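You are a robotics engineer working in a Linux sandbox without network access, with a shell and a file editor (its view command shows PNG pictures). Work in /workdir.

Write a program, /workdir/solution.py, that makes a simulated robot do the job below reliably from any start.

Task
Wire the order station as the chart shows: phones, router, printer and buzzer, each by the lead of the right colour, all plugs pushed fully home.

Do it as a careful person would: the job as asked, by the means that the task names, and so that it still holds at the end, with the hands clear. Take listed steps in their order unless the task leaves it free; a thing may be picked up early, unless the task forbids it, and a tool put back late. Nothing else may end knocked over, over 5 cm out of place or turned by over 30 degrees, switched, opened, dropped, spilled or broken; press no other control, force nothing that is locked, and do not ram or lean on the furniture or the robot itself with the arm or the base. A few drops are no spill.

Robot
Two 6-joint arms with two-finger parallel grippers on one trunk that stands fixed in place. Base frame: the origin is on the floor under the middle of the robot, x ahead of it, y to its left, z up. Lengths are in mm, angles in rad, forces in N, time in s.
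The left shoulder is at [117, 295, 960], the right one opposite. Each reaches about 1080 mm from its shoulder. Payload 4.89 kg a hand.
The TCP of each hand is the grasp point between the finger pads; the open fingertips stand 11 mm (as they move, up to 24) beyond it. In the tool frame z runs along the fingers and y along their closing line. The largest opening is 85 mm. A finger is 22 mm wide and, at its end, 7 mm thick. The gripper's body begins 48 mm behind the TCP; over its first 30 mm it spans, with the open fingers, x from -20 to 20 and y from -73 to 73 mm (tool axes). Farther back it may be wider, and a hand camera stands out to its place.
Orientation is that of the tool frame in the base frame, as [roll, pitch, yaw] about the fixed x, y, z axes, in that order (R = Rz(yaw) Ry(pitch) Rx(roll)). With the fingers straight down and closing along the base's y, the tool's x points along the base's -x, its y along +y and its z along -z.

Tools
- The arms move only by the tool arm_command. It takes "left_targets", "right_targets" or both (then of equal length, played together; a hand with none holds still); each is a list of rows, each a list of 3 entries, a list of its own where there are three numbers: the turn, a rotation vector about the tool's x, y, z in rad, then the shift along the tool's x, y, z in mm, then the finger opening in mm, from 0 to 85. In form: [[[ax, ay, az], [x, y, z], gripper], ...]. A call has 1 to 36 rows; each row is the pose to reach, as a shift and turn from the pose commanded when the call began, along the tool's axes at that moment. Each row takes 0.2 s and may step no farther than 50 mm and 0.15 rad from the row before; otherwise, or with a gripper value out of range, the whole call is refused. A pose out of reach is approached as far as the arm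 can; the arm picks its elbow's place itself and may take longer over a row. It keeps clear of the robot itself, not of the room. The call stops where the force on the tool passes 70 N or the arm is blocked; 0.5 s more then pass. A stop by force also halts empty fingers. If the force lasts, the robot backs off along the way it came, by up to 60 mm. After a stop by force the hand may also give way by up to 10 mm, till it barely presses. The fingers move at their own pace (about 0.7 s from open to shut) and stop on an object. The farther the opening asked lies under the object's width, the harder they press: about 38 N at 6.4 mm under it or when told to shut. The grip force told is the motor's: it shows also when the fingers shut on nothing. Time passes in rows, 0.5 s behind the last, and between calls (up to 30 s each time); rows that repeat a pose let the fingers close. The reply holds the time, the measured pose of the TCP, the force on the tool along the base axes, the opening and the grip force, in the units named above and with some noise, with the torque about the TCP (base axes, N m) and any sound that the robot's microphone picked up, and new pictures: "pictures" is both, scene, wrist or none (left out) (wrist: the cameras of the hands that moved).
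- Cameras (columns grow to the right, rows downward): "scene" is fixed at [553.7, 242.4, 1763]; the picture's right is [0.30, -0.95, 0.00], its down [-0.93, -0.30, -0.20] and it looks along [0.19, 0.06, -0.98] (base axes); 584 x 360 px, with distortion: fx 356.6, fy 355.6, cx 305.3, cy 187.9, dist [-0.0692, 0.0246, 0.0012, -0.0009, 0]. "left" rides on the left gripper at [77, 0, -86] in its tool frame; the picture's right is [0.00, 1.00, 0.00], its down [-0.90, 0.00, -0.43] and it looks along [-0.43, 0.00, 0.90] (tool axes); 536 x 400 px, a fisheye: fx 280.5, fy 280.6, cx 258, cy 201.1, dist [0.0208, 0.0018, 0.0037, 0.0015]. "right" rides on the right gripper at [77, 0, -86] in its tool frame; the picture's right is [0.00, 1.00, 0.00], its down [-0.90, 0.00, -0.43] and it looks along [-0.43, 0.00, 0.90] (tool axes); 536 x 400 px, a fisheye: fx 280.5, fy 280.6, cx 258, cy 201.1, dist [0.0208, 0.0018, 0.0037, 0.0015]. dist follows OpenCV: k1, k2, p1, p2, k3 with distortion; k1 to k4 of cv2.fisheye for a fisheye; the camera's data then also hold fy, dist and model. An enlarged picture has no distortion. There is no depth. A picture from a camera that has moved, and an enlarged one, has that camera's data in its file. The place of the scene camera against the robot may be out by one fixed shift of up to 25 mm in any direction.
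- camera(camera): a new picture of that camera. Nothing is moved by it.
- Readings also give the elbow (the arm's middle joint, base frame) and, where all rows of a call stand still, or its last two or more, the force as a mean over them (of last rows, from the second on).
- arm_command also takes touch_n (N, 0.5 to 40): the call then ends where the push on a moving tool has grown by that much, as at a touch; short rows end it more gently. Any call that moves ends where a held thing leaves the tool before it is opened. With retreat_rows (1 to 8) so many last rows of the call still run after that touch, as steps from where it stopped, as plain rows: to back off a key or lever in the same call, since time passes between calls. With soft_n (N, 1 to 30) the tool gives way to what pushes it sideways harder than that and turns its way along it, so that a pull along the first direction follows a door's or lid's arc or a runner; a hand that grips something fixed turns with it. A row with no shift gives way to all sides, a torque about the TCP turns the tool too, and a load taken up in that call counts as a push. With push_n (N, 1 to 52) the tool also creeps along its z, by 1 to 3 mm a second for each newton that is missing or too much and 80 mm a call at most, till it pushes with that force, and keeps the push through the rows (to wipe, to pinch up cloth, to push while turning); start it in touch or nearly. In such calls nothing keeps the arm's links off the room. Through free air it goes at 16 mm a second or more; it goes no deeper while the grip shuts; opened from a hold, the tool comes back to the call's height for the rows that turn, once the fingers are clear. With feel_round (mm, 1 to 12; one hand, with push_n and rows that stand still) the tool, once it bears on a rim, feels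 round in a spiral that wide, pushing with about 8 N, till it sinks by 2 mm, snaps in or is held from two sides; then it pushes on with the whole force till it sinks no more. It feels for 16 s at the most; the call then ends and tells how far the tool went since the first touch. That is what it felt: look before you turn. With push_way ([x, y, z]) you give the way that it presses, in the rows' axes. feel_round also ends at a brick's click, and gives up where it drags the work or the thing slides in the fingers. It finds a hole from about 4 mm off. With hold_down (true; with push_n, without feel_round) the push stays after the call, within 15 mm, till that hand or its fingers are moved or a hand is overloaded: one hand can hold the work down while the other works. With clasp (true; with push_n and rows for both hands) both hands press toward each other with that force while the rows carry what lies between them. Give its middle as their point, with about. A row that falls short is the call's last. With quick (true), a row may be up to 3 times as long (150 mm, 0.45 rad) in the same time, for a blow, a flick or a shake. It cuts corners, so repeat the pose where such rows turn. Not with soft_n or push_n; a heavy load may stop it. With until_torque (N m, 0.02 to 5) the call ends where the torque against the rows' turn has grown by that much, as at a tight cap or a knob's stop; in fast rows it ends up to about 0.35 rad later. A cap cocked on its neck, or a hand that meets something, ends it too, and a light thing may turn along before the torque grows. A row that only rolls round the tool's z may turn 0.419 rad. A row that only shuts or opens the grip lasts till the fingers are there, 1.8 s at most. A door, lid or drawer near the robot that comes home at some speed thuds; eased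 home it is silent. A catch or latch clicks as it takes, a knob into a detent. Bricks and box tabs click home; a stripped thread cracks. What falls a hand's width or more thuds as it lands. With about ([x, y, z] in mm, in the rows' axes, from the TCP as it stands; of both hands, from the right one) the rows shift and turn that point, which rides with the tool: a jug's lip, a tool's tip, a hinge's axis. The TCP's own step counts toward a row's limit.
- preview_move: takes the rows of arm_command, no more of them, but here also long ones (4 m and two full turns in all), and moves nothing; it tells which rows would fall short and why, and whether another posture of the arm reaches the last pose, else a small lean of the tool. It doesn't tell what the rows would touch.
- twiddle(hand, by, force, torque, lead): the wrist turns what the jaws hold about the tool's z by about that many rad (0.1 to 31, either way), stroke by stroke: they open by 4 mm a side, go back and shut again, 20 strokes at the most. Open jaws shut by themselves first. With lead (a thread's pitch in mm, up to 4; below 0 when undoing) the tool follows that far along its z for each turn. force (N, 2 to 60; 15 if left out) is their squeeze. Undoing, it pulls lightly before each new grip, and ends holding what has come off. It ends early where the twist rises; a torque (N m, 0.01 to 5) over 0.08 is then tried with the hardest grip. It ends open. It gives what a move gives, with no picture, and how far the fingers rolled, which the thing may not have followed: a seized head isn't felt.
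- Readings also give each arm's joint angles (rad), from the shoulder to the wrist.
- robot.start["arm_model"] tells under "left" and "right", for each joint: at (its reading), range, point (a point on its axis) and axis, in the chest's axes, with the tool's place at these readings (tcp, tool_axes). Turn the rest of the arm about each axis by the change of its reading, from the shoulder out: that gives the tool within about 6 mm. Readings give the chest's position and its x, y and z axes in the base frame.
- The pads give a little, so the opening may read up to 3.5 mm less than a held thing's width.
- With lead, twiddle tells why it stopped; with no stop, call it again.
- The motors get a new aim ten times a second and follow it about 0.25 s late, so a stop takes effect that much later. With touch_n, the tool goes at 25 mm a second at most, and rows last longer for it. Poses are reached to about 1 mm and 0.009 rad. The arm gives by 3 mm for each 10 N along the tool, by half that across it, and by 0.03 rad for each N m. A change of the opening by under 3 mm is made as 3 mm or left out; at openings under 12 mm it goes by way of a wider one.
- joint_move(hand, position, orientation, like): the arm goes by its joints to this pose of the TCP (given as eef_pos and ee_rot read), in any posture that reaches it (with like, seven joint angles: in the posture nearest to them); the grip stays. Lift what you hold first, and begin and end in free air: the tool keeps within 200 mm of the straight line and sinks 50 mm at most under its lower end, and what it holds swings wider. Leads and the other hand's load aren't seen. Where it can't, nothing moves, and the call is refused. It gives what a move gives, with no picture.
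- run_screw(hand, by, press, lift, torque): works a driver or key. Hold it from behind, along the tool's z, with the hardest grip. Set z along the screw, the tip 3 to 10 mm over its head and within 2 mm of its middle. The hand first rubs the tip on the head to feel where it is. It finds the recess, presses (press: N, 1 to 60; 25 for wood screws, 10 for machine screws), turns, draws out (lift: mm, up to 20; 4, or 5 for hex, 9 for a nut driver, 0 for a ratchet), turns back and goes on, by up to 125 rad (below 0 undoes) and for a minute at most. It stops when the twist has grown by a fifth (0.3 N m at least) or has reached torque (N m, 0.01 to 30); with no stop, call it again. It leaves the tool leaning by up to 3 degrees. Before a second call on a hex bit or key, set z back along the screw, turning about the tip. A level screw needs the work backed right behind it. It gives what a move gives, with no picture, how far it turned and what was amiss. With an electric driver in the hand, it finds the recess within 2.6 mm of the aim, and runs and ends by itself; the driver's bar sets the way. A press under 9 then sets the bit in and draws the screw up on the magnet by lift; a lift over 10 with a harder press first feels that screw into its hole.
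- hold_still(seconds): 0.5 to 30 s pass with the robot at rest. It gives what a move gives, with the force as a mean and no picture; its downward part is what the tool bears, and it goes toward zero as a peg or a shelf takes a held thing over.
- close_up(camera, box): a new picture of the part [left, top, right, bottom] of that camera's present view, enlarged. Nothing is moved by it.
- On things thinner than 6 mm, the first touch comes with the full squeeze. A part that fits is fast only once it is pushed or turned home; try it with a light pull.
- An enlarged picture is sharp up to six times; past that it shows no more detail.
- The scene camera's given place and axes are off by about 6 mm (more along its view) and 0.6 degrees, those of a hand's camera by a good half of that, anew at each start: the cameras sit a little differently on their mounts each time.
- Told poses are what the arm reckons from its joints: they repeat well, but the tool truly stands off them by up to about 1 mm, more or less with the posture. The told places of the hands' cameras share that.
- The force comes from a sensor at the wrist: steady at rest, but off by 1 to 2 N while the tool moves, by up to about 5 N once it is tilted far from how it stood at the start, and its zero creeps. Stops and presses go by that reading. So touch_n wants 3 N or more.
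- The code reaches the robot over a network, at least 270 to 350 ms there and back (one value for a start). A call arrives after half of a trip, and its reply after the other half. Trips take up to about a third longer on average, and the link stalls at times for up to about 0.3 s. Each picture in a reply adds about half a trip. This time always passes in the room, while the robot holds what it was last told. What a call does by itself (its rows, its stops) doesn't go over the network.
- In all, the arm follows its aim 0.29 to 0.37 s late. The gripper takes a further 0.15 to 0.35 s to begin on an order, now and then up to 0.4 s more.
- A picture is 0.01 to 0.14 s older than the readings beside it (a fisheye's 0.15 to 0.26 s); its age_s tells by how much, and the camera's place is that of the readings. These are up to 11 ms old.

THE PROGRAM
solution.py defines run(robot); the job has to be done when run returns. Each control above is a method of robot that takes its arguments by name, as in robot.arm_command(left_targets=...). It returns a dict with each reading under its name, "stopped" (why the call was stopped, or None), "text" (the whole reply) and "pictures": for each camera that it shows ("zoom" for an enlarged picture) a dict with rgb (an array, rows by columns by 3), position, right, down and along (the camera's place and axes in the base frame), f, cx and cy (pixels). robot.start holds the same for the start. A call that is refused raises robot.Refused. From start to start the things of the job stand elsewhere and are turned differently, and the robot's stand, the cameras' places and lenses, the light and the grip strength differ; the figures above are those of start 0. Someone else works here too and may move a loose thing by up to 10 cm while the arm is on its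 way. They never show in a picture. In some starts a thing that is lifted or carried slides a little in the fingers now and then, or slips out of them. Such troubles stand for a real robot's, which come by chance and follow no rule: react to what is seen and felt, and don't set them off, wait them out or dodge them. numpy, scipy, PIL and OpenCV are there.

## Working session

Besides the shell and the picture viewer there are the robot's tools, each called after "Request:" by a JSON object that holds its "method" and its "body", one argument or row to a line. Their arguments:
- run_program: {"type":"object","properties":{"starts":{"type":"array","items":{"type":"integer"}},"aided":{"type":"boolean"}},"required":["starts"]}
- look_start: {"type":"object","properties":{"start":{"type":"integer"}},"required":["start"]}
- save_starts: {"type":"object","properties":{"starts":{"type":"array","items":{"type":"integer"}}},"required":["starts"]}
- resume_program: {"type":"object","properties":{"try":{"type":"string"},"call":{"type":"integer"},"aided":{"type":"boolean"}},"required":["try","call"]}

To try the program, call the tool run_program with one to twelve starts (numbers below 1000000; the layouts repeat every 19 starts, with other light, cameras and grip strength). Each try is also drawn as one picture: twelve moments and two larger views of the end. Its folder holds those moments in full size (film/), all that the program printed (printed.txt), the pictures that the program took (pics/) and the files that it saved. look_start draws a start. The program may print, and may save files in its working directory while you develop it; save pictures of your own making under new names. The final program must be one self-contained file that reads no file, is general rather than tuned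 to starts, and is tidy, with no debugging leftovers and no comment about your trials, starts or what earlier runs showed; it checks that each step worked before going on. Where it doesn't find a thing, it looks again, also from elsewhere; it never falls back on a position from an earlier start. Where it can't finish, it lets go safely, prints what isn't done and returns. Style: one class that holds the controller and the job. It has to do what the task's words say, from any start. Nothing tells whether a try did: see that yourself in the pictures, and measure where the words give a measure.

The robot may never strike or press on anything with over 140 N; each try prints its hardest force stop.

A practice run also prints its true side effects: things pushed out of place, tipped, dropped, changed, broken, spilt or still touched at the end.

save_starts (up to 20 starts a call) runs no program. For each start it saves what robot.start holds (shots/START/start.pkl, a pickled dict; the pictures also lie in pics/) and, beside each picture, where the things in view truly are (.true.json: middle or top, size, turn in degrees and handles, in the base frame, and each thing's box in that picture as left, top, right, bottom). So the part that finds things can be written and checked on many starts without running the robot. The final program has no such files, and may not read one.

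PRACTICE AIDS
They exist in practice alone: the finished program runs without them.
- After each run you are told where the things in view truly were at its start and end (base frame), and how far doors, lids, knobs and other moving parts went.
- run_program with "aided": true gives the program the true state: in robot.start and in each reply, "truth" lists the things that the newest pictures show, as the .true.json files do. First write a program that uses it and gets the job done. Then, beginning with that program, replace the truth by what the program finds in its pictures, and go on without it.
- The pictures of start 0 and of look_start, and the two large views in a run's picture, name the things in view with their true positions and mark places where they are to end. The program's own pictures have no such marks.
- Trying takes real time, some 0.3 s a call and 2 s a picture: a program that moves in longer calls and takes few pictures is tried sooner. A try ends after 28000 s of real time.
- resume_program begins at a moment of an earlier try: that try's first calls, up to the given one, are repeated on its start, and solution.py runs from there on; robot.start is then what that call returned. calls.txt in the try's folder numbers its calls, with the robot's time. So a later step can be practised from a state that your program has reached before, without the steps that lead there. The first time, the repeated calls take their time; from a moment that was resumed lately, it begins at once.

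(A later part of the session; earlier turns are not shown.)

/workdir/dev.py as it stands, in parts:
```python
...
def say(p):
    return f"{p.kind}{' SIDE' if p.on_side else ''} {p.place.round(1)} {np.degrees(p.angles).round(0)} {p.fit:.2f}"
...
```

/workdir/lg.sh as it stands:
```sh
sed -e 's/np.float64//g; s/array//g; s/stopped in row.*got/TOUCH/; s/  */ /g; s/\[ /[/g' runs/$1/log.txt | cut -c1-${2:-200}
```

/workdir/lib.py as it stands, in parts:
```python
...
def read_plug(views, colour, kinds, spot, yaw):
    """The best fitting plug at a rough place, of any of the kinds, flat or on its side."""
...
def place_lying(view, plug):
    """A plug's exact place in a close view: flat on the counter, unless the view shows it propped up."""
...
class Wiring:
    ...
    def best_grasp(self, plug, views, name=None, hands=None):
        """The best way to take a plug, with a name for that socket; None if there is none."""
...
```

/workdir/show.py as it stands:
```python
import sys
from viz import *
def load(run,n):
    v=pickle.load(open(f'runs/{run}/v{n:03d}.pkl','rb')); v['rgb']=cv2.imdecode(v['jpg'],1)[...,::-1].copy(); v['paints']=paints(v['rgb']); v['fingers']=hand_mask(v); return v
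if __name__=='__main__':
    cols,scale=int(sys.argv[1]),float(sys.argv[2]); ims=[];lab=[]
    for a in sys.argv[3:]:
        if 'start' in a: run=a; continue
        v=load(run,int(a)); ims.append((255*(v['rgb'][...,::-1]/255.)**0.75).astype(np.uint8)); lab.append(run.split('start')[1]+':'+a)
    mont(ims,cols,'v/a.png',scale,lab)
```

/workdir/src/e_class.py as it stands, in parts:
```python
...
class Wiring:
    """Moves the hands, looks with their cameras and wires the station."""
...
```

```bash
cd /workdir; cat > t.py <<'E'
from show import *
import time, types
def fake(s,station,hand='left',seated=()):
    w=Wiring(types.SimpleNamespace(start=pickle.load(open(f'shots/{s}/start.pkl','rb'))))
    w.station={h:np.array(station,float) for h in w.hands}; w.hand=hand; w.seated=set(seated); return w
if __name__=='__main__':
  for run,s,st,n,m,c,k,xy,yaw,name in [('008_start3',3,[813.9,395.8,740.7,0],8,7,'white','jack',(-30,-311),82,'buzzer BELL'),
    ('008_start3',3,[813.9,395.8,740.7,0],9,7,'white','jack',(-74,-305),82,'printer BELL'),
    ('008_start3',3,[813.9,395.8,740.7,0],23,22,'blue','lan',(-53,-222),74,'printer LAN'),
    ('008_start3',3,[813.9,395.8,740.7,0],53,52,'yellow','usb-a',(-126,313),99,'charger 3'),
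    ('008_start3',3,[813.9,395.8,740.7,0],83,82,'green','usb-a',(-47,272),77,'charger 2'),
    ('008_start12',12,[814.8,344.3,740.2,0],20,19,'blue','lan',(-74,-243),68,'router LAN'),
    ('008_start12',12,[814.8,344.3,740.2,0],75,74,'green','usb-c',(-82,265),101,'green phone')]:
    v,o=load(run,n),load(run,m); w=fake(s,st,seated=v['seated'])
    p=read_plug([v],c,[k],np.array(xy,float),np.radians(yaw)); print(say(p))
    for nm in (name,None):
        t=time.time(); g=w.best_grasp(p,[v,o],nm); print('     ',round(time.time()-t,1),'s')
  print('hover')
  import re
  for run in ('008_start12','008_start3'):
    txt=open(f'runs/{run}/log.txt').read()
    for m in re.finditer(r'\[(\d+)\]\s+hover (\S+) \[([^\]]*)\] \[([^\]]*)\] (\S+)',txt):
        n,kind=int(m[1]),m[2]; colour=re.findall(r'\](white|blue|black|pink|yellow|green) ',txt[:m.start()])[-1]
        xy=np.array([float(x) for x in m[3].split()])[:2]; yaw=np.radians(float(m[4].split()[0]))
        top=read_plug([load(run,n-1)],colour,[kind],xy,yaw); p=place_lying(load(run,n),top)
        print(n,round(top.fit,2),say(p),(p.place-top.place).round(1))
E
python3 t.py 2>&1 | sed 's/np.float64//g; s/array//g; s/  */ /g'
```

```text
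white jack [ -29.9 -310.9 5.4] [82.4 -0.7 0.1] fit 0.95
 grasp for buzzer BELL None
 0.1 s
 grasp for None ((3.78), 'left', ([ -31.04, -311.35, 8.18, 1.44, -0.37, 0.2 ]), 0, 17.0)
 0.4 s
white jack [ -73.9 -304.7 5.3] [82.3 -0.8 0.9] fit 0.95
 grasp for printer BELL ((4.17), 'left', ([ -74.22, -307.13, 2.9 , 1.44, -0.01, 0.22]), 0, 21.0)
 0.1 s
 grasp for None ((4.33), 'left', ([ -73.86, -304.61, 1.79, 1.44, -0.01, 0.02]), 0, 21.0)
 0.1 s
blue lan [ -53.5 -221.8 5.6] [74.1 -3.4 1.9] fit 0.87
 grasp for printer LAN ((5.14), 'left', ([ -54.48, -224.81, 6.38, 1.29, -0.18, 0.23]), 0, 25.0)
 0.1 s
 grasp for None ((5.55), 'left', ([ -53.64, -221.9 , 6.38, 1.29, -0.18, 0.23]), 0, 25.0)
 0.2 s
yellow usb-a [-126.2 313.6 4.7] [99.1 -0.2 0.9] fit 0.84
 grasp for charger 3 ((2.2), 'left', ([-125.77, 311.07, 2.72, 1.73, -0. , 0.22]), 10, 27.0)
 0.1 s
 grasp for None ((1.62), 'left', ([-127.28, 320.58, 1.8 , 1.73, -0. , 0.02]), 0, 27.0)
 0.1 s
green usb-a [-47. 271.7 4.4] [76.9 -4.1 1.8] fit 0.92
 grasp for charger 2 None
 0.1 s
 grasp for None ((0.86), 'left', ([-47.01, 271.55, 3.64, 1.34, -0.07, -0.17]), 0, 27.0)
 0.1 s
blue lan [ -74.3 -243.3 5.6] [68.4 -2.6 2.4] fit 0.88
 grasp for router LAN ((1.35), 'left', ([ -75.17, -245.76, 3.83, 1.19, -0.04, 0.24]), 24, 25.0)
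 0.1 s
 grasp for None ((1.45), 'left', ([ -74.07, -243.22, 1.66, 1.19, -0.04, 0.04]), 24, 25.0)
 0.1 s
green usb-c [-81.8 264.8 4.3] [100.6 -0.4 -0.6] fit 0.96
 grasp for green phone ((5.44), 'left', ([-81.18, 261.91, 3.48, 1.76, -0.13, 0.07]), 24, 23.0)
 0.1 s
 grasp for None ((4.57), 'left', ([-81.81, 264.75, 1.84, 1.76, -0.01, -0.01]), 0, 23.0)
 0.1 s
hover
9 0.94 white jack [-129.4 -201.5 5.5] [88.8 0. -0.7] fit 0.96 [-1.3 -0.9 0.2]
15 0.95 white jack [-170.5 -242.2 5.5] [69.8 0.3 -0.5] fit 0.96 [-1. -0.2 0.2]
21 0.88 blue lan [ -75.8 -243.3 5.9] [68.5 -0.1 -1.1] fit 0.99 [-1.5 -0. 0.3]
27 0.89 blue lan [ -25.4 -228.9 5.9] [33.5 -1. -0.8] fit 0.94 [-1.3 -0.2 0.3]
33 0.88 blue lan [-114.4 -247.6 5.9] [-6.9 -0. -1.2] fit 0.98 [-0.3 -0. 0.4]
39 0.91 black barrel [-76.1 86.8 5.8] [73.7 0.3 -1.2] fit 0.90 [-1.3 -0.1 0.1]
45 0.92 black barrel [-121.7 87.5 5.9] [62. -1.6 -0.7] fit 0.71 [-1.2 -0.4 0.2]
51 0.95 pink usb-c [-124.7 -21.8 4.5] [69.5 0.1 -1.2] fit 0.98 [-1.4 -0.2 0.4]
57 0.95 pink usb-a [-51. -7.8 4.9] [11.1 0.1 -1.3] fit 0.94 [-0.7 -0.1 0.3]
64 0.96 yellow usb-a [-131.7 403. 5. ] [107.8 -0.1 -1.2] fit 0.95 [-1.5 -1.1 0.3]
70 0.97 yellow usb-c [-148.5 287.9 4.5] [103.9 0.1 -1.1] fit 0.98 [-1.6 -0.6 0.2]
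76 0.96 green usb-c [-83.4 264.5 4.4] [100.7 0.1 -0.8] fit 0.82 [-1.6 -0.3 0.1]
82 0.93 green usb-a [-73.4 300.2 4.8] [63.6 -0. -1.4] fit 0.93 [-0.9 -0.2 0.4]
88 0.94 green usb-c [-164. 212.2 5.2] [ 69.7 -13.6 -1.2] fit 0.96 [-0.5 0.2 0.6]
94 0.93 green usb-c [-119.3 325.9 4.4] [34.7 0.1 -1.3] fit 0.97 [-0.6 -0.1 0.2]
10 0.95 white jack [ -74.6 -304.3 5.5] [82.3 0. -0.5] fit 0.96 [-0.7 0.4 0.2]
18 0.88 blue lan [ -97.9 -213.5 5.8] [78.7 -0. -1.2] fit 0.97 [-0.7 0.4 0.3]
24 0.87 blue lan [ -54.1 -220.8 5.9] [73.6 -1.6 -1.1] fit 0.95 [-0.6 1. 0.2]
30 0.91 black barrel [-145.2 14.2 5.8] [73.8 0.6 -1.4] fit 0.88 [-0.3 0.6 0.1]
36 0.91 black barrel [-187.7 26.5 5.8] [73.5 0.4 -1.5] fit 0.87 [-0.7 0.7 0.1]
42 0.95 pink usb-c [-91. -30.1 4.5] [82. -0.2 -1.1] fit 0.87 [-0.6 0.6 0.3]
48 0.93 pink usb-a [-27.5 -31.8 4.9] [-17.5 0.1 -0.5] fit 0.90 [-0.9 0.5 0.1]
54 0.84 yellow usb-a [-127. 314.4 4.9] [99. -0.1 -1.3] fit 0.82 [-0.8 0.7 0.2]
57 0.84 yellow usb-a [-125.1 314.8 4.9] [97.9 0.2 -1. ] fit 0.84 [-0.5 1. 0.3]
64 0.96 yellow usb-c [-165.5 280. 4.5] [95.1 -0. -1.1] fit 0.98 [-0.4 1. 0.2]
72 0.92 yellow usb-c [-121.8 240.4 9.2] [28. -4. -2.7] fit 0.98 [-0.6 0.5 4.1]
78 0.93 green usb-c [-108.1 319.1 4.3] [85.8 -0. -1.4] fit 0.96 [-0.6 0.8 0.2]
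```

Request:
{"method": "run_program", "body": {
  "starts": [0,1,3,4,6,7,11,18],
  "aided": true
}}

```text
start 0: the program ran to its end; ended at 675 s after 316 calls; force stops 0; side effects: none; picture: runs/009_start0/film.png
truly, at the start (base frame, mm): green lead middle [765.0, 518.0, 742.0]; green plug middle [795.0, 638.0, 745.0], turned 24.0 degrees; green plug middle [755.0, 619.0, 744.0], turned 24.0 degrees; yellow lead middle [639.0, 493.0, 742.0]; yellow plug middle [691.0, 611.0, 745.0], turned -14.0 degrees; yellow plug middle [648.0, 621.0, 744.0], turned -14.0 degrees; pink lead middle [762.0, 224.0, 743.0]; pink plug middle [739.0, 352.0, 745.0], turned 18.0 degrees; pink plug middle [701.0, 335.0, 745.0], turned 20.0 degrees; black lead middle [739.0, 303.0, 743.0]; black plug middle [767.0, 428.0, 746.0], turned 1.0 degrees; black plug middle [723.0, 431.0, 746.0], turned -4.0 degrees; blue lead middle [725.0, -25.0, 742.0]; blue plug middle [774.0, 96.0, 746.0], turned -12.0 degrees; blue plug middle [731.0, 105.0, 746.0], turned -12.0 degrees; white lead middle [639.0, -2.0, 742.0]
truly, at the end (base frame, mm): green lead middle [688.0, 666.0, 748.0]; green plug middle [799.0, 645.0, 745.0], turned -51.0 degrees; green plug middle [799.0, 675.0, 780.0], turned -90.0 degrees; yellow lead middle [691.0, 449.0, 761.0]; yellow plug middle [800.0, 325.0, 780.0], turned -90.0 degrees; yellow plug middle [798.0, 580.0, 781.0], turned -83.0 degrees; pink lead middle [723.0, 375.0, 761.0]; pink plug middle [800.0, 405.0, 780.0], turned -90.0 degrees; pink plug middle [799.0, 491.0, 780.0], turned -90.0 degrees; black lead middle [720.0, 272.0, 756.0]; black plug middle [801.0, 222.0, 780.0], turned -90.0 degrees; black plug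 middle [800.0, 285.0, 779.0], turned -90.0 degrees; blue lead middle [676.0, 143.0, 758.0]; blue plug middle [802.0, 102.0, 780.0], turned -90.0 degrees; blue plug middle [802.0, 174.0, 780.0], turned -90.0 degrees; white lead middle [676.0, 14.0, 759.0]
missing ['charger 2'] real 1387

start 1: the program ran to its end; ended at 683 s after 317 calls; force stops 0; side effects: none; picture: runs/009_start1/film.png
truly, at the start (base frame, mm): green lead middle [738.0, 417.0, 742.0]; green plug middle [797.0, 524.0, 745.0], turned 9.0 degrees; green plug middle [754.0, 515.0, 744.0], turned 9.0 degrees; yellow lead middle [653.0, 492.0, 742.0]; yellow plug middle [716.0, 605.0, 745.0], turned -19.0 degrees; yellow plug middle [674.0, 618.0, 744.0], turned -19.0 degrees; pink lead middle [790.0, 219.0, 742.0]; pink plug middle [788.0, 351.0, 745.0], turned 33.0 degrees; pink plug middle [752.0, 326.0, 745.0], turned 33.0 degrees; black lead middle [713.0, 182.0, 742.0]; black plug middle [702.0, 311.0, 746.0], turned 15.0 degrees; black plug middle [659.0, 300.0, 746.0], turned 15.0 degrees; blue lead middle [775.0, -107.0, 742.0]; blue plug middle [763.0, 25.0, 746.0], turned 23.0 degrees; blue plug middle [722.0, 8.0, 746.0], turned 23.0 degrees; white lead middle [656.0, -86.0, 742.0]
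truly, at the end (base frame, mm): green lead middle [715.0, 426.0, 766.0]; green plug middle [800.0, 265.0, 778.0], turned -90.0 degrees; green plug middle [799.0, 575.0, 780.0], turned -90.0 degrees; yellow lead middle [693.0, 352.0, 759.0]; yellow plug middle [800.0, 225.0, 780.0], turned -90.0 degrees; yellow plug middle [799.0, 483.0, 780.0], turned -89.0 degrees; pink lead middle [685.0, 382.0, 756.0]; pink plug middle [800.0, 305.0, 780.0], turned -90.0 degrees; pink plug middle [799.0, 391.0, 780.0], turned -90.0 degrees; black lead middle [676.0, 146.0, 758.0]; black plug middle [801.0, 122.0, 780.0], turned -90.0 degrees; black plug middle [801.0, 185.0, 780.0], turned -90.0 degrees; blue lead middle [676.0, 44.0, 758.0]; blue plug middle [802.0, 2.0, 780.0], turned -90.0 degrees; blue plug middle [802.0, 74.0, 780.0], turned -90.0 degrees; white lead middle [676.0, -88.0, 759.0]
missing [] real 1471

start 3: the program ran to its end; ended at 799 s after 378 calls; force stops 0; side effects: none; picture: runs/009_start3/film.png
truly, at the start (base frame, mm): green lead middle [708.0, 676.0, 745.0]; green plug middle [775.0, 783.0, 745.0], turned -21.0 degrees; green plug middle [734.0, 798.0, 744.0], turned -21.0 degrees; yellow lead middle [686.0, 579.0, 742.0]; yellow plug middle [688.0, 709.0, 745.0], turned 9.0 degrees; yellow plug middle [645.0, 700.0, 744.0], turned 9.0 degrees; pink lead middle [727.0, 235.0, 742.0]; pink plug middle [767.0, 358.0, 745.0], turned -8.0 degrees; pink plug middle [723.0, 363.0, 744.0], turned -8.0 degrees; black lead middle [612.0, 293.0, 742.0]; black plug middle [669.0, 408.0, 746.0], turned -16.0 degrees; black plug middle [627.0, 421.0, 746.0], turned -16.0 degrees; blue lead middle [716.0, 53.0, 743.0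]; blue plug middle [760.0, 175.0, 746.0], turned -10.0 degrees; blue plug middle [717.0, 182.0, 746.0], turned -10.0 degrees; white lead middle [744.0, -39.0, 742.0]
truly, at the end (base frame, mm): green lead middle [719.0, 550.0, 761.0]; green plug middle [800.0, 415.0, 779.0], turned -90.0 degrees; green plug middle [799.0, 725.0, 780.0], turned 90.0 degrees; yellow lead middle [693.0, 503.0, 760.0]; yellow plug middle [800.0, 375.0, 780.0], turned -90.0 degrees; yellow plug middle [799.0, 633.0, 780.0], turned -90.0 degrees; pink lead middle [684.0, 475.0, 754.0]; pink plug middle [800.0, 455.0, 780.0], turned -90.0 degrees; pink plug middle [799.0, 541.0, 780.0], turned -90.0 degrees; black lead middle [676.0, 299.0, 758.0]; black plug middle [801.0, 272.0, 780.0], turned -90.0 degrees; black plug middle [800.0, 335.0, 781.0], turned -89.0 degrees; blue lead middle [684.0, 163.0, 757.0]; blue plug middle [802.0, 152.0, 780.0], turned -90.0 degrees; blue plug middle [802.0, 224.0, 780.0], turned -90.0 degrees; white lead middle [677.0, 70.0, 757.0]
missing [] real 1755

start 4: the program ran to its end; ended at 1035 s after 484 calls; force stops 0; side effects: none; picture: runs/009_start4/film.png
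truly, at the start (base frame, mm): green lead middle [850.0, 502.0, 742.0]; green plug middle [811.0, 627.0, 745.0], turned 40.0 degrees; green plug middle [777.0, 598.0, 744.0], turned 40.0 degrees; yellow lead middle [646.0, 400.0, 740.0]; yellow plug middle [726.0, 502.0, 745.0], turned -28.0 degrees; yellow plug middle [686.0, 521.0, 744.0], turned -28.0 degrees; pink lead middle [791.0, 153.0, 742.0]; pink plug middle [830.0, 276.0, 745.0], turned -8.0 degrees; pink plug middle [786.0, 281.0, 744.0], turned -8.0 degrees; black lead middle [678.0, 179.0, 742.0]; black plug middle [746.0, 289.0, 746.0], turned -22.0 degrees; black plug middle [705.0, 305.0, 746.0], turned -22.0 degrees; blue lead middle [755.0, -158.0, 742.0]; blue plug middle [821.0, -46.0, 746.0], turned -22.0 degrees; blue plug middle [780.0, -29.0, 746.0], turned -22.0 degrees; white lead middle [685.0, -146.0, 742.0]
truly, at the end (base frame, mm): green lead middle [762.0, 415.0, 770.0]; green plug middle [851.0, 265.0, 780.0], turned -90.0 degrees; green plug middle [849.0, 575.0, 780.0], turned 90.0 degrees; yellow lead middle [743.0, 358.0, 759.0]; yellow plug middle [850.0, 225.0, 780.0], turned -90.0 degrees; yellow plug middle [849.0, 483.0, 780.0], turned -90.0 degrees; pink lead middle [727.0, 347.0, 757.0]; pink plug middle [850.0, 305.0, 780.0], turned -90.0 degrees; pink plug middle [849.0, 391.0, 780.0], turned -90.0 degrees; black lead middle [756.0, 98.0, 757.0]; black plug middle [851.0, 122.0, 780.0], turned -90.0 degrees; black plug middle [851.0, 185.0, 780.0], turned -90.0 degrees; blue lead middle [698.0, -36.0, 786.0]; blue plug middle [716.0, -30.0, 766.0], turned -18.0 degrees; blue plug middle [852.0, 2.0, 780.0], turned -90.0 degrees; white lead middle [730.0, -70.0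, 758.0]
missing ['router LAN'] real 1906

start 6: the program ran to its end; ended at 936 s after 456 calls; force stops 0; side effects: none; picture: runs/009_start6/film.png
truly, at the start (base frame, mm): green lead middle [860.0, 466.0, 742.0]; green plug middle [852.0, 597.0, 745.0], turned 22.0 degrees; green plug middle [812.0, 579.0, 744.0], turned 22.0 degrees; yellow lead middle [724.0, 371.0, 742.0]; yellow plug middle [721.0, 472.0, 745.0], turned -11.0 degrees; yellow plug middle [678.0, 479.0, 744.0], turned -11.0 degrees; pink lead middle [811.0, 199.0, 742.0]; pink plug middle [819.0, 329.0, 745.0], turned 13.0 degrees; pink plug middle [776.0, 318.0, 744.0], turned 13.0 degrees; black lead middle [623.0, 189.0, 730.0]; black plug middle [718.0, 273.0, 746.0], turned -39.0 degrees; black plug middle [684.0, 301.0, 746.0], turned -39.0 degrees; blue lead middle [772.0, -161.0, 742.0]; blue plug middle [813.0, -37.0, 746.0], turned -8.0 degrees; blue plug middle [769.0, -31.0, 746.0], turned -8.0 degrees; white lead middle [710.0, -90.0, 742.0]
truly, at the end (base frame, mm): green lead middle [755.0, 420.0, 762.0]; green plug middle [850.0, 265.0, 780.0], turned -90.0 degrees; green plug middle [849.0, 575.0, 780.0], turned -90.0 degrees; yellow lead middle [680.0, 217.0, 691.0]; yellow plug middle [850.0, 225.0, 780.0], turned -90.0 degrees; yellow plug middle [634.0, 221.0, 503.0], turned 4.0 degrees; pink lead middle [727.0, 356.0, 756.0]; pink plug middle [850.0, 305.0, 780.0], turned -90.0 degrees; pink plug middle [849.0, 391.0, 780.0], turned -90.0 degrees; black lead middle [725.0, 156.0, 758.0]; black plug middle [851.0, 122.0, 779.0], turned -90.0 degrees; black plug middle [851.0, 185.0, 780.0], turned -90.0 degrees; blue lead middle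 [764.0, 81.0, 770.0]; blue plug middle [852.0, 2.0, 780.0], turned -90.0 degrees; blue plug middle [852.0, 74.0, 779.0], turned -90.0 degrees; white lead middle [727.0, -84.0, 761.0]
missing ['yellow phone'] real 1830

start 7: the program ran to its end; ended at 701 s after 329 calls; force stops 0; side effects: none; picture: runs/009_start7/film.png
truly, at the start (base frame, mm): green lead middle [834.0, 603.0, 742.0]; green plug middle [930.0, 692.0, 745.0], turned -31.0 degrees; green plug middle [891.0, 713.0, 744.0], turned -31.0 degrees; yellow lead middle [699.0, 433.0, 742.0]; yellow plug middle [718.0, 561.0, 745.0], turned 1.0 degrees; yellow plug middle [674.0, 559.0, 744.0], turned 1.0 degrees; pink lead middle [778.0, 172.0, 742.0]; pink plug middle [809.0, 297.0, 745.0], turned -4.0 degrees; pink plug middle [765.0, 299.0, 744.0], turned -4.0 degrees; black lead middle [729.0, 237.0, 742.0]; black plug middle [747.0, 367.0, 746.0], turned 18.0 degrees; black plug middle [702.0, 357.0, 746.0], turned 15.0 degrees; blue lead middle [773.0, -111.0, 742.0]; blue plug middle [807.0, 16.0, 746.0], turned -5.0 degrees; blue plug middle [763.0, 20.0, 746.0], turned -5.0 degrees; white lead middle [701.0, -92.0, 742.0]
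truly, at the end (base frame, mm): green lead middle [755.0, 473.0, 763.0]; green plug middle [850.0, 315.0, 780.0], turned -90.0 degrees; green plug middle [849.0, 625.0, 780.0], turned -90.0 degrees; yellow lead middle [743.0, 402.0, 761.0]; yellow plug middle [850.0, 275.0, 780.0], turned -90.0 degrees; yellow plug middle [849.0, 533.0, 780.0], turned -90.0 degrees; pink lead middle [727.0, 401.0, 755.0]; pink plug middle [850.0, 355.0, 780.0], turned -90.0 degrees; pink plug middle [849.0, 441.0, 780.0], turned -90.0 degrees; black lead middle [733.0, 238.0, 758.0]; black plug middle [851.0, 172.0, 780.0], turned -90.0 degrees; black plug middle [851.0, 235.0, 780.0], turned -90.0 degrees; blue lead middle [735.0, 69.0, 757.0]; blue plug middle [852.0, 124.0, 780.0], turned -90.0 degrees; blue plug middle [852.0, 52.0, 780.0], turned -90.0 degrees; white lead middle [726.0, -44.0, 759.0]
missing [] real 1473

start 11: the program ran to its end; ended at 605 s after 279 calls; force stops 0; side effects: none; picture: runs/009_start11/film.png
truly, at the start (base frame, mm): green lead middle [842.0, -156.0, 742.0]; green plug middle [970.0, -154.0, 745.0], turned -79.0 degrees; green plug middle [961.0, -111.0, 744.0], turned -79.0 degrees; yellow lead middle [730.0, -185.0, 743.0]; yellow plug middle [830.0, -111.0, 745.0], turned -43.0 degrees; yellow plug middle [797.0, -82.0, 744.0], turned -43.0 degrees; pink lead middle [592.0, -445.0, 742.0]; pink plug middle [697.0, -370.0, 745.0], turned -45.0 degrees; pink plug middle [665.0, -340.0, 744.0], turned -45.0 degrees; black lead middle [553.0, -333.0, 742.0]; black plug middle [672.0, -283.0, 746.0], turned -57.0 degrees; black plug middle [649.0, -246.0, 746.0], turned -57.0 degrees; blue lead middle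 [427.0, -672.0, 742.0]; blue plug middle [499.0, -559.0, 746.0], turned -12.0 degrees; blue plug middle [456.0, -551.0, 746.0], turned -12.0 degrees; white lead middle [309.0, -584.0, 742.0]
truly, at the end (base frame, mm): green lead middle [759.0, -238.0, 762.0]; green plug middle [718.0, -414.0, 780.0], turned -135.0 degrees; green plug middle [937.0, -193.0, 780.0], turned -135.0 degrees; yellow lead middle [706.0, -272.0, 759.0]; yellow plug middle [690.0, -442.0, 780.0], turned -135.0 degrees; yellow plug middle [871.0, -259.0, 780.0], turned -135.0 degrees; pink lead middle [689.0, -268.0, 755.0]; pink plug middle [747.0, -385.0, 780.0], turned -135.0 degrees; pink plug middle [806.0, -324.0, 780.0], turned -135.0 degrees; black lead middle [533.0, -461.0, 756.0]; black plug middle [617.0, -515.0, 780.0], turned -135.0 degrees; black plug middle [662.0, -470.0, 780.0], turned -135.0 degrees; blue lead middle [481.0, -477.0, 758.0]; blue plug middle [534.0, -601.0, 780.0], turned -135.0 degrees; blue plug middle [585.0, -550.0, 780.0], turned -135.0 degrees; white lead middle [381.0, -575.0, 760.0]
missing [] real 1301

start 18: the program ran to its end; ended at 1017 s after 455 calls; force stops 0; side effects: none; picture: runs/009_start18/film.png
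truly, at the start (base frame, mm): green lead middle [747.0, 360.0, 742.0]; green plug middle [765.0, 488.0, 745.0], turned 2.0 degrees; green plug middle [721.0, 485.0, 744.0], turned 2.0 degrees; yellow lead middle [697.0, 562.0, 742.0]; yellow plug middle [769.0, 670.0, 745.0], turned -24.0 degrees; yellow plug middle [729.0, 686.0, 744.0], turned -24.0 degrees; pink lead middle [756.0, 82.0, 743.0]; pink plug middle [773.0, 210.0, 745.0], turned 3.0 degrees; pink plug middle [726.0, 207.0, 744.0], turned 4.0 degrees; black lead middle [725.0, 198.0, 743.0]; black plug middle [755.0, 320.0, 747.0], turned 6.0 degrees; black plug middle [710.0, 329.0, 746.0], turned -8.0 degrees; blue lead middle [685.0, -71.0, 743.0]; blue plug middle [753.0, 51.0, 746.0], turned -20.0 degrees; blue plug middle [701.0, 50.0, 746.0], turned -27.0 degrees; white lead middle [611.0, -159.0, 743.0]
truly, at the end (base frame, mm): green lead middle [705.0, 420.0, 761.0]; green plug middle [800.0, 265.0, 780.0], turned -90.0 degrees; green plug middle [799.0, 575.0, 780.0], turned -90.0 degrees; yellow lead middle [694.0, 353.0, 758.0]; yellow plug middle [800.0, 225.0, 780.0], turned -90.0 degrees; yellow plug middle [798.0, 482.0, 779.0], turned -87.0 degrees; pink lead middle [657.0, 294.0, 744.0]; pink plug middle [564.0, 263.0, 629.0], turned 138.0 degrees; pink plug middle [799.0, 391.0, 780.0], turned -90.0 degrees; black lead middle [709.0, 215.0, 760.0]; black plug middle [801.0, 122.0, 780.0], turned -90.0 degrees; black plug middle [801.0, 185.0, 780.0], turned -90.0 degrees; blue lead middle [676.0, 31.0, 758.0]; blue plug middle [802.0, 2.0, 780.0], turned -90.0 degrees; blue plug middle [802.0, 74.0, 780.0], turned -90.0 degrees; white lead middle [676.0, -96.0, 758.0]
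missing ['charger 1'] real 1886
```

```bash
cd /workdir; cat > lg.sh <<'E'
# usage: lg.sh RUN [from-pattern] [to-pattern] [width]
sed -e 's/np.float64//g; s/array//g; s/stopped in row.*got/TOUCH/; s/  */ /g; s/\[ /[/g; s/ \]/]/g; s/ ,/,/g' runs/$1/log.txt | sed -n "/${2:-.}/,/${3:-ZZZ}/p" | grep -v 'sight\|hole \|press 16 True False' | cut -c1-${4:-170}
E
sh lg.sh 009_start0 | sed -n '1,32p' | grep -iv 'joint\|chest\|elbow\|right_'; echo ....; sh lg.sh 009_start0 '\]yellow'
```

```text
[8] touch [-125.55 60.57 -0.27 0. 0. -0.] [(740.0000159446085)]
survey left 0.08 [814.746 345.908 740.001 0.001] [-0.941 2.359 1.391 0.001 0.001 0.007]
[9][10][11]white 59 ['jack [-179.7 -218. 5.4] [82. -1. -1.] 0.92', 'jack [-136.2 -224.3 5.5] [82. 1. -1.] 0.91']
[12] seen jack [-135.8 -224.3 5.4] [82. -0. 1.] 0.95
 grasp for buzzer BELL ((0.0), 'left', ([-136.12, -226.7, 2.65, 1.43, -0., 0.21]), 0, 21.0)
[13] hover jack [-135.7 -224.4 5.5] [82. -0. -1.] 0.94
 grasp for buzzer BELL ((0.0), 'left', ([-135.99, -226.75, 2.36, 1.43, -0., 0.19]), 0, 21.0)
 down False [0.4 0.1 -0.1] [-0.2 0. 0.5]
 grip 10.8 11.0 38.2 [-0.4 -0.1 0.4]
[14] held jack [-91.3 -373.9 58.7] [0. 0. -0.] 0.85 moved [0.5 0.6 0.] [0.1 0.3 -0.2]
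time_s: 92.4
left_eef_pos: [794.3, -29.6, 799.4]
left_ee_rot: [-3.14, 0.194, 3.14]
left_force: [-3.4, -0.4, 0.0]
left_wrist_torque: [-0.04, 0.18, 0.0]
left_opening: 10.8
left_finger_force: 37.6
heard: snap
TOUCH
....
[52]yellow 392 ['usb-c [-166.8 276.7 4.4] [76. -1. 1.] 0.92', 'usb-a [-123.9 266.3 4.8] [76. -5. 1.] 0.83']
[53] seen usb-a [-123.8 266.7 4.8] [77. -0. 1.] 0.97
 grasp for charger 3 ((0.0), 'left', ([-124.43, 264.22, 2.65, 1.34, -0., 0.21]), 0, 27.0)
[54] hover usb-a [-123.6 266.8 5.] [76. -0. -1.] 0.94
 grasp for charger 3 ((0.0), 'left', ([-124.19, 264.38, 2.22, 1.33, -0., 0.18]), 0, 27.0)
 down False [-0.4 0.1 0.] [-0.1 0.6 0.1]
 grip 17.3 17.0 37.4 [-0.2 0.5 0.1]
 high [-95. 297. 370.] [-95. 91. 307.]
[55] held usb-a [-87.8 -19.7 57.7] [-0. -0. -0.] 0.72 moved [0.3 0.5 0.] [0.1 -0.2 -0.4]
 press 24 True True [10.1 -0.2 -0.8] [-3. 1.3 -1.3]
[57]yellow 437 ['usb-c [-172.6 274.2 4.4] [79. -1. 1.] 0.92']
[58] seen usb-c [-172.7 274.5 4.2] [79. -0. 1.] 0.97
 grasp for yellow phone ((0.24), 'left', ([-173.24, 271.79, 1.7, 1.38, -0., 0.1]), 0, 23.0)
[59] hover usb-c [-172.4 274.6 4.5] [79. 0. -1.] 0.98
 grasp for yellow phone ((0.09), 'left', ([-172.87, 272.1, 2.3, 1.38, 0., 0.18]), 0, 23.0)
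 down False [-0.3 -0.5 0.5] [-0.3 0.1 1.2]
 grip 12.8 13.0 37.6 [-0.3 -0.1 1.3]
[60] held usb-c [-85.6 239.6 58.] [0. -1. 0.] 0.91 moved [-0.4 0.8 0.1] [0.1 -0.9 -0.1]
 press 24 True True [7.5 0.1 -0.8] [-3.8 0.2 0.4]
[62]green 476 ['usb-a [-19.5 292.8 4.6] [115. 4. 1.] 0.77', 'usb-c [-59.8 274.8 4.2] [114. -6. 1.] 0.76']
[63] seen usb-a [-19.4 293.1 4.7] [114. -1. 2.] 0.94
 grasp for charger 2 None
 grasp for None ((4.62), 'left', ([-25.31, 304.99, 6.85, 2., -0.25, -0.17]), 10, 23.0)
[64] hover usb-a [-19.2 293.6 4.9] [114. -1. -0.] 0.92
 grasp for None ((4.79), 'left', ([-16.7, 286.52, 7.34, 1.99, -0.26, -0.21]), 20, 23.0)
 down True [-2. 1.5 -0.5] [-1.6 0.7 -1.1]
[65]green 501 ['usb-c [-59.9 275. 4.2] [114. -7. 1.] 0.78', 'usb-a [-19.7 293. 4.6] [115. 1. 1.] 0.74']
[66] seen usb-a [-19.6 292.9 4.7] [114. -1. 2.] 0.94
 grasp for charger 2 None
 grasp for None ((4.56), 'left', ([-25.53, 304.86, 6.82, 2., -0.25, -0.17]), 10, 23.0)
[67] hover usb-a [-19.1 293.4 4.9] [114. -1. -0.] 0.90
 grasp for None ((3.87), 'left', ([-24.61, 305.23, 5.38, 1.99, -0.27, -0.01]), 0, 23.0)
 down False [1. -0.3 0.6] [-0.4 0.7 0.1]
 grip 0.0 17.0 27.7 [-0.6 0.2 4.9]
[68]green 527 ['usb-a [-11.4 296.3 4.7] [111. 3. 2.] 0.77', 'usb-c [-59.8 275.1 4.2] [114. -6. 1.] 0.76']
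[69] seen usb-a [-11.3 296.2 4.7] [110. -1. 1.] 0.93
 grasp for charger 2 None
 grasp for None None
[70] seen usb-c [-59.8 274.8 4.3] [114. -1. 1.] 0.95
 grasp for green phone ((0.26), 'left', ([-58.64, 272.33, 1.75, 2., -0.02, 0.1]), 0, 23.0)
[71] hover usb-c [-59.3 275.6 4.4] [114. -0. -1.] 0.89
 grasp for green phone ((0.12), 'left', ([-58.26, 273.19, 2.3, 2., -0., 0.18]), 0, 23.0)
 down False [0.5 -0.1 -0.3] [-0.5 0.4 0.6]
 grip 13.1 13.0 38.1 [-0.2 0.8 1.1]
[72] held usb-c [-85.5 330.7 58.1] [0. 0. 0.] 0.98 moved [-0.1 0.7 0.] [0.3 0.5 0.1]
 press 24 True True [7.6 0.1 -1.2] [-3.5 0.7 -0.1]
[74]green 571 ['usb-a [-15.3 299.6 4.8] [38. -1. -2.] 0.67']
[75] seen usb-a [-14.8 299.9 4.5] [39. 1. 0.] 0.91
 grasp for charger 2 None
 grasp for None None
[76]green 578 ['usb-a [-15.1 299.5 4.9] [38. 0. -1.] 0.57']
[77] seen usb-a [-14.7 300. 4.6] [39. 0. 0.] 0.91
 grasp for charger 2 None
 grasp for None None
[78][79][80]review [('buzzer BELL', [-0.2, 0.4], (0.52)), ('printer BELL', [-0.1, 0.2], (0.91)), ('printer LAN', [0.5, -0.0], (0.94)), ('router LAN', [0.3, -0.0], (0.94))
[81]green 596 ['usb-a [-15.1 299.4 4.8] [38. -3. -3.] 0.72']
[82] seen usb-a [-15.1 299.8 4.5] [39. 1. 0.] 0.90
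 grasp for charger 2 None
 grasp for None None
[83]green 603 ['usb-a [-15.1 299.4 4.9] [38. 1. -1.] 0.57']
[84] seen usb-a [-14.8 299.9 4.5] [39. 0. 1.] 0.90
 grasp for charger 2 None
 grasp for None None
[85][86][87]review [('buzzer BELL', [-0.3, 0.4], (0.54)), ('printer BELL', [-0.2, 0.3], (0.9)), ('printer LAN', [0.2, 0.1], (0.93)), ('router LAN', [0.0, 0.1], (0.94)), (
[88]green 622 ['usb-a [-15. 299.6 4.9] [38. -2. -3.] 0.73']
[89] seen usb-a [-15. 299.7 4.5] [39. 1. 0.] 0.89
 grasp for charger 2 None
 grasp for None None
[90]green 629 ['usb-a [-15.2 299.4 4.9] [38. 0. -1.] 0.56']
[91] seen usb-a [-14.8 299.9 4.5] [39. 0. 0.] 0.91
 grasp for charger 2 None
 grasp for None None
[92][93][94]review [('buzzer BELL', [-0.4, 0.1], (0.51)), ('printer BELL', [-0.3, -0.1], (0.9)), ('printer LAN', [0.2, -0.3], (0.93)), ('router LAN', [-0.0, -0.3], (0.92)
[95]green 648 ['usb-a [-14.7 299.6 4.8] [38. -3. -3.] 0.70']
[96] seen usb-a [-14.7 299.9 4.5] [39. 0. 0.] 0.90
 grasp for charger 2 None
 grasp for None None
[97]green 655 ['usb-a [-14.7 299.6 4.9] [38. 0. -1.] 0.54']
[98] seen usb-a [-14.9 299.7 4.5] [39. 1. 0.] 0.90
 grasp for charger 2 None
 grasp for None None
[99][100][101]review [('buzzer BELL', [0.0, 0.2], (0.52)), ('printer BELL', [-0.0, 0.0], (0.86)), ('printer LAN', [0.4, -0.2], (0.94)), ('router LAN', [0.3, -0.2], (0.94)
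END ['charger 2'] 675.3 real 1387 cpu 51
```

```bash
cd /workdir; cat > lg.sh <<'E'
# usage: lg.sh RUN [from-pattern] [to-pattern] [width]
sed -e 's/np.float64//g; s/array//g; s/  */ /g; s/\[ /[/g; s/ \]/]/g; s/ ,/,/g; s/grasp for/G/; s/\.\([] ,]\)/\1/g' -e "s/'left'/L/; s/'right'/R/; s/[()',]//g" runs/$1/log.txt | sed -n "/${2:-.}/,/${3:-ZZZ}/p" | grep -v 'sight\|hole \|press 16 True False\|^left\|^right\|^chest\|^time_s\|^heard\|^stopped\|review\| seen ' | cut -c1-${4:-130}
E
sh lg.sh 009_start4 '\]white' '\]black'; echo; sh lg.sh 009_start6 '\]yellow' '\]green' | head -14; echo;  sh lg.sh 009_start18 '\]black' '\]yellow' | head -50
```

```text
[9][10][11]white 59 [jack [-177.8 -262.6 5.3] [80 1 -0] 0.91 jack [-134.4 -270.2 5.5] [80 -1 -0] 0.90]
 G buzzer BELL 0.8 L [-134.51 -272.43 4.11 1.4 -0.01 0.33] 0 21.0
[13] hover jack [-134.1 -269.7 5.5] [80 -0 -0] 0.90
 G buzzer BELL 0.7 L [-134.53 -272.13 3.82 1.4 -0.01 0.31] 0 21.0
 down False [0.4 -0.5 0.4] [0.3 0.4 -0.6]
 grip 11.2 11.0 45.4 [0.1 0.5 -0.2]
[14] held jack [-92.4 -374.6 58.1] [0 -0 -1] 0.84 moved [-0.5 -0.4 -0.1] [0.1 -0.4 -0.3]
 press 24 True True [13.9 0 -0.1] [-2 0.3 0.7]
[16]white 99 [jack [-178.2 -262.4 5.3] [73 -1 1] 0.91]
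[17] in the way blue lan [-44.5 -292.9 5.7] [68 -5 -0] 0.70
 G None 3.37 L [-46.59 -300.05 6.14 1.18 -0.29 0.05] 24 22.0
[19] hover lan SIDE [-44.8 -294.7 7.5] [67 0 -0] 0.62
 G None 3.22 L [-47.67 -302.19 6.82 1.17 -0.36 -0.01] 24 22.0
 down False [-0.1 0.1 0.3] [0.5 -0.1 0.1]
 grip 0.0 12.0 35.0 [0 0.8 7.8]
[20]white 129 [jack [-178.2 -262.4 5.3] [73 -1 1] 0.93]
[21] in the way blue lan [-38.3 -295.1 5.8] [66 -4 -0] 0.65
 G None 5.66 L [-43.55 -307.02 7.44 1.15 -0.28 0.15] 24 25.0
[23] hover lan [-37.7 -293.8 5.9] [66 -1 -1] 0.74
 G None 5.3 L [-41.5 -300.77 7.82 1.16 -0.37 -0.02] 0 25.0
 down False [0.3 0.1 -0.4] [0.6 0.4 -0.5]
 grip 0.0 15.0 36.1 [0 0.3 7.6]
[24]white 157 [jack [-178.4 -262.3 5.3] [73 -1 1] 0.94]
[25] in the way blue lan [-36.1 -296 5.8] [63 -5 -1] 0.67
 G None 5.92 L [-42.42 -307.73 7.4 1.1 -0.28 0.15] 24 25.0
[27] hover lan [-35.6 -294.6 5.9] [63 -1 -1] 0.74
 G None 5.42 L [-42.16 -306.91 7.09 1.11 -0.37 -0.02] 24 21.0
 down False [-0.6 -0.2 -0.2] [0.4 -0.6 0.2]
 grip 0.0 15.0 35.4 [0.5 -1.2 7.4]
[28]white 187 [jack [-178.3 -262.3 5.3] [73 -1 1] 0.93]
[29] in the way blue lan [-30.8 -297.7 5.7] [61 -4 0] 0.68
 G None 6.16 L [-38.99 -309.26 9.5 1.06 -0.39 0.15] 24 25.0
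[31] hover lan [-30.6 -296.4 5.9] [61 -0 -1] 0.72
 G None 5.61 L [-38.68 -308.6 9.24 1.06 -0.36 0.18] 24 25.0
 down False [-0.4 -0.2 0.8] [-0.3 -1.1 -0.2]
 grip 0.0 15.0 36.9 [-0.1 -0.4 1.3]
[32]white 215 [jack [-178.3 -262.2 5.3] [73 -1 1] 0.94]
 G printer BELL 0.0 L [-178.64 -264.48 3.14 1.27 -0.03 0.21] 0 21.0
[34] hover jack [-178 -261.8 5.5] [73 -0 -1] 0.90
 G printer BELL 0.01 L [-178.67 -264.15 2.47 1.27 -0.01 0.19] 0 21.0
 down False [-0.2 -0.4 0.1] [0.2 -0.7 0.4]
 grip 10.8 11.0 44.6 [0.4 -0.4 0.5]
[35] held jack [-92.7 -297.2 57.7] [0 -1 -0] 0.86 moved [-0.6 -0.2 -0.1] [0.1 -0.5 -0.3]
 press 24 True True [13.5 0.5 -0.4] [-2.2 0.8 -0.5]
[37][38][39][40][41][42][43]blue 282 [lan SIDE [-85.3 -277 7.4] [69 4 5] 0.73]
 G None 2.32 L [-84.55 -276.13 1.95 1.19 -0.05 0.07] 30 22.0
[45] hover lan SIDE [-84.6 -275.1 4.6] [72 20 8] 0.71
 G None 1.92 L [-84.61 -275.19 5.24 1.25 0.01 0.14] 30 22.0
 down False [0.1 -0.6 0.6] [-0.3 0.9 -0.1]
 grip 15.3 12.0 45.0 [-0.4 0.9 0.1]
[46][47][48][49][50][51][52]blue 337 [lan SIDE [-85.3 -276.8 7.4] [72 3 4] 0.78]
 G printer LAN 1.82 L [-85.76 -279.03 4.98 1.24 -0.06 0.33] 30 25.0
[54] hover lan [-85 -275.6 5.9] [72 0 -1] 0.86
 G printer LAN 0.98 L [-86.99 -281.64 2.29 1.25 0 0.18] 0 25.0
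 down False [0.8 -0.5 2.6] [2.6 -0 5.1]
 grip 15.3 15.0 45.4 [5 -1.1 5.9]
[55] held lan [-88.9 -243 58.5] [1 -0 3] 0.90 moved [2.3 -0.2 0.6] [0.4 -0.2 3.6]
 press 24 True True [12.9 0.1 -1.1] [-3.2 0.9 -0.7]
[57][58][59][60]blue 394 [lan [-21.9 -299.5 6] [48 -4 -0] 0.47]
 G router LAN None
 G None 9.35 L [-31.96 -309.48 8.45 0.84 -0.3 0.22] 24 25.0
[62] hover lan [-21.2 -298.6 5.9] [48 -0 -1] 0.69
 G None 8.49 L [-31.07 -309.33 7.45 0.84 -0.13 0.44] 24 25.0
 down False [-0.3 -0 0.1] [0.2 -0.6 -0.1]
 grip 15.3 15.0 44.7 [0.6 0.2 0]
 lay [-145.95 -253 8.06 0.84 -0.06 0.45]
[63][64][65][66][67][68][69]blue 454 []
[70][71][72][73][74][75][76]blue 493 []
[77]black 498 [barrel [-159.2 59.5 5.8] [68 -7 1] 0.77 barrel [63.5 87.9 5.9] [1 -0 -0] 0.65]

[68]yellow 490 [usb-c [-186 235.2 4.4] [80 1 0] 0.92 usb-a [-142.6 227 4.9] [79 -3 1] 0.87]
 G charger 3 0.13 L [-144 224.48 3.01 1.39 -0.01 0.23] 0 27.0
[70] hover usb-a [-143 227.8 5] [79 -0 -1] 0.94
 G charger 3 0.13 L [-143.42 225.39 2.22 1.39 -0 0.17] 0 27.0
 down False [0 0.1 0.2] [-0.3 0.2 0.5]
 grip 17.2 17.0 45.0 [-0.1 -0 0.8]
 high [-95 255 370] [-95 76 324]
[71] held usb-a [-88.4 -20.2 58.4] [-0 -1 -0] 0.79 moved [0 0.4 0] [-0 -0.6 -0.1]
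 press 24 True True [10 -0.1 -0.8] [-0.7 -0.1 -2.1]
[73][74][75][76][77][78]yellow 555 []
[79][80][81][82][83][84][85]yellow 583 []
[86]green 587 [usb-a [-11.8 352.2 4.8] [112 1 0] 0.77 usb-c [-52.6 335.5 4.3] [112 -3 1] 0.70]
[107][108][109][110][111][112]yellow 774 []
[113][114][115][116][117][118][119]yellow 799 []

[39]black 258 [barrel [-59.9 75.7 5.8] [97 -6 1] 0.63 barrel [-104.4 84.1 5.9] [83 -1 0] 0.54]
 G router 12 V 3.26 L [-58.87 73.05 3.72 1.67 -0.07 0.21] 30 18.0
 G None 3.07 L [-59.65 82.61 1.9 1.67 -0.07 0.01] 30 18.0
[41] hover barrel [-59.9 75.8 5.9] [96 -1 -1] 0.74
 G router 12 V 2.77 L [-59.56 73.08 1.94 1.67 -0.03 0.07] 30 18.0
 down False [0.7 0.1 -0.6] [0 0.8 -0.5]
 grip 12.0 12.0 32.8 [0 0.9 -0.6]
[42] held barrel [-86.8 -123.5 57.5] [0 1 -2] 0.82 moved [0 -0.8 -0.3] [-0 1.1 -1.5]
 press 24 True True [10.2 -0.6 -1.2] [-3.4 -1 0]
[44]black 300 [barrel [-103.9 80.9 5.9] [90 -7 -0] 0.74]
[45] in the way pink usb-a [-41.8 -34.5 4.8] [93 2 1] 0.84
 G None 2.41 L [-41.87 -34.9 5.35 1.62 -0.24 0.01] 20 27.0
[47] hover usb-a [-42.2 -34.5 4.8] [93 -1 -1] 0.91
 G None 2.17 L [-42.43 -34.45 5.76 1.62 -0.25 -0.02] 10 27.0
 down False [-0.1 -0.1 -0.4] [-0.3 -0.2 0.1]
 grip 0.0 17.0 22.9 [-1.8 0 7.5]
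[48]black 332 [barrel [-104 81.3 5.9] [91 -2 1] 0.49]
[49] in the way pink usb-a [-35.5 -34.2 4.8] [91 2 1] 0.87
 G None 3.72 L [-35.74 -34.61 6.97 1.58 -0.35 0.02] 30 23.0
[51] hover usb-a [-35.6 -34.2 4.8] [90 -0 -1] 0.92
 G None 2.41 L [-35.62 -34.21 5.05 1.57 -0.24 -0.02] 0 23.0
 down False [0.3 0.3 0.4] [0.7 0.1 -0.7]
 grip 17.7 17.0 32.7 [0.2 0.4 -0.2]
 lay [-136.03 20.73 5.73 1.57 -0.12 -0]
[52]black 370 [barrel [-103.9 80.8 5.9] [92 -2 1] 0.49]
 G charger 12 V 1.84 L [-102.77 77.15 5.62 1.57 -0.05 0.11] 0 22.0
 G None 1.32 L [-102.72 80.17 4.74 1.57 -0.05 0.03] 0 22.0
[54] hover barrel [-103.3 79.8 6] [90 -2 -0] 0.86
 G charger 12 V 1.8 L [-103.26 76.9 4.96 1.58 -0.03 0.08] 0 22.0
 down False [-0.2 0.3 -0.3] [-0.2 -0.2 -0.5]
 grip 12.0 12.0 32.9 [0.1 0.1 -0.4]
[55] held barrel [-86.8 -61 58.2] [0 1 -2] 0.89 moved [0.3 -0.7 -0.4] [-0 1.7 -2]
 press 24 True True [9.7 -0.2 -0.9] [-1.1 -0.4 -0.4]
[57]pink 412 [usb-a [-150.7 -46.2 4.7] [107 -2 1] 0.86 usb-c [-86.7 -29.8 4.2] [79 -5 1] 0.80]
 G pink phone 1.24 L [-86.84 -32.21 2 1.37 -0.03 0.11] 30 23.0
[59] hover usb-c [-86.8 -29.6 4.4] [78 0 -1] 0.97
 G pink phone 0.12 L [-87.29 -32.15 2.33 1.37 0 0.18] 0 23.0
 down False [-0.7 0.3 -0.1] [-0.5 0.3 0.8]
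 grip 12.9 13.0 32.7 [-0.6 0 0.9]
[60] held usb-c [-85.7 145.1 58.2] [1 -0 -0] 0.90 moved [0.3 -0.8 0.1] [0.2 -0.1 -0]
 press 24 True True [7.4 -0.4 -0.6] [-3.4 -1 1.3]
[62][63][64][65][66][67][68]pink 480 []
[69][70][71][72][73][74][75]pink 518 []
[76]yellow 522 [usb-c [-85 442.7 4.5] [66 -1 0] 0.89 usb-a [-44.9 424.6 4.8] [66 0 1] 0.87]
```

```bash
cd /workdir; python3 show.py 5 0.6 009_start6 68 73 74 009_start18 39 44 52 57 62 63 009_start4 17 37 57 63 64 009_start0 74
```

```text
(no output)
```

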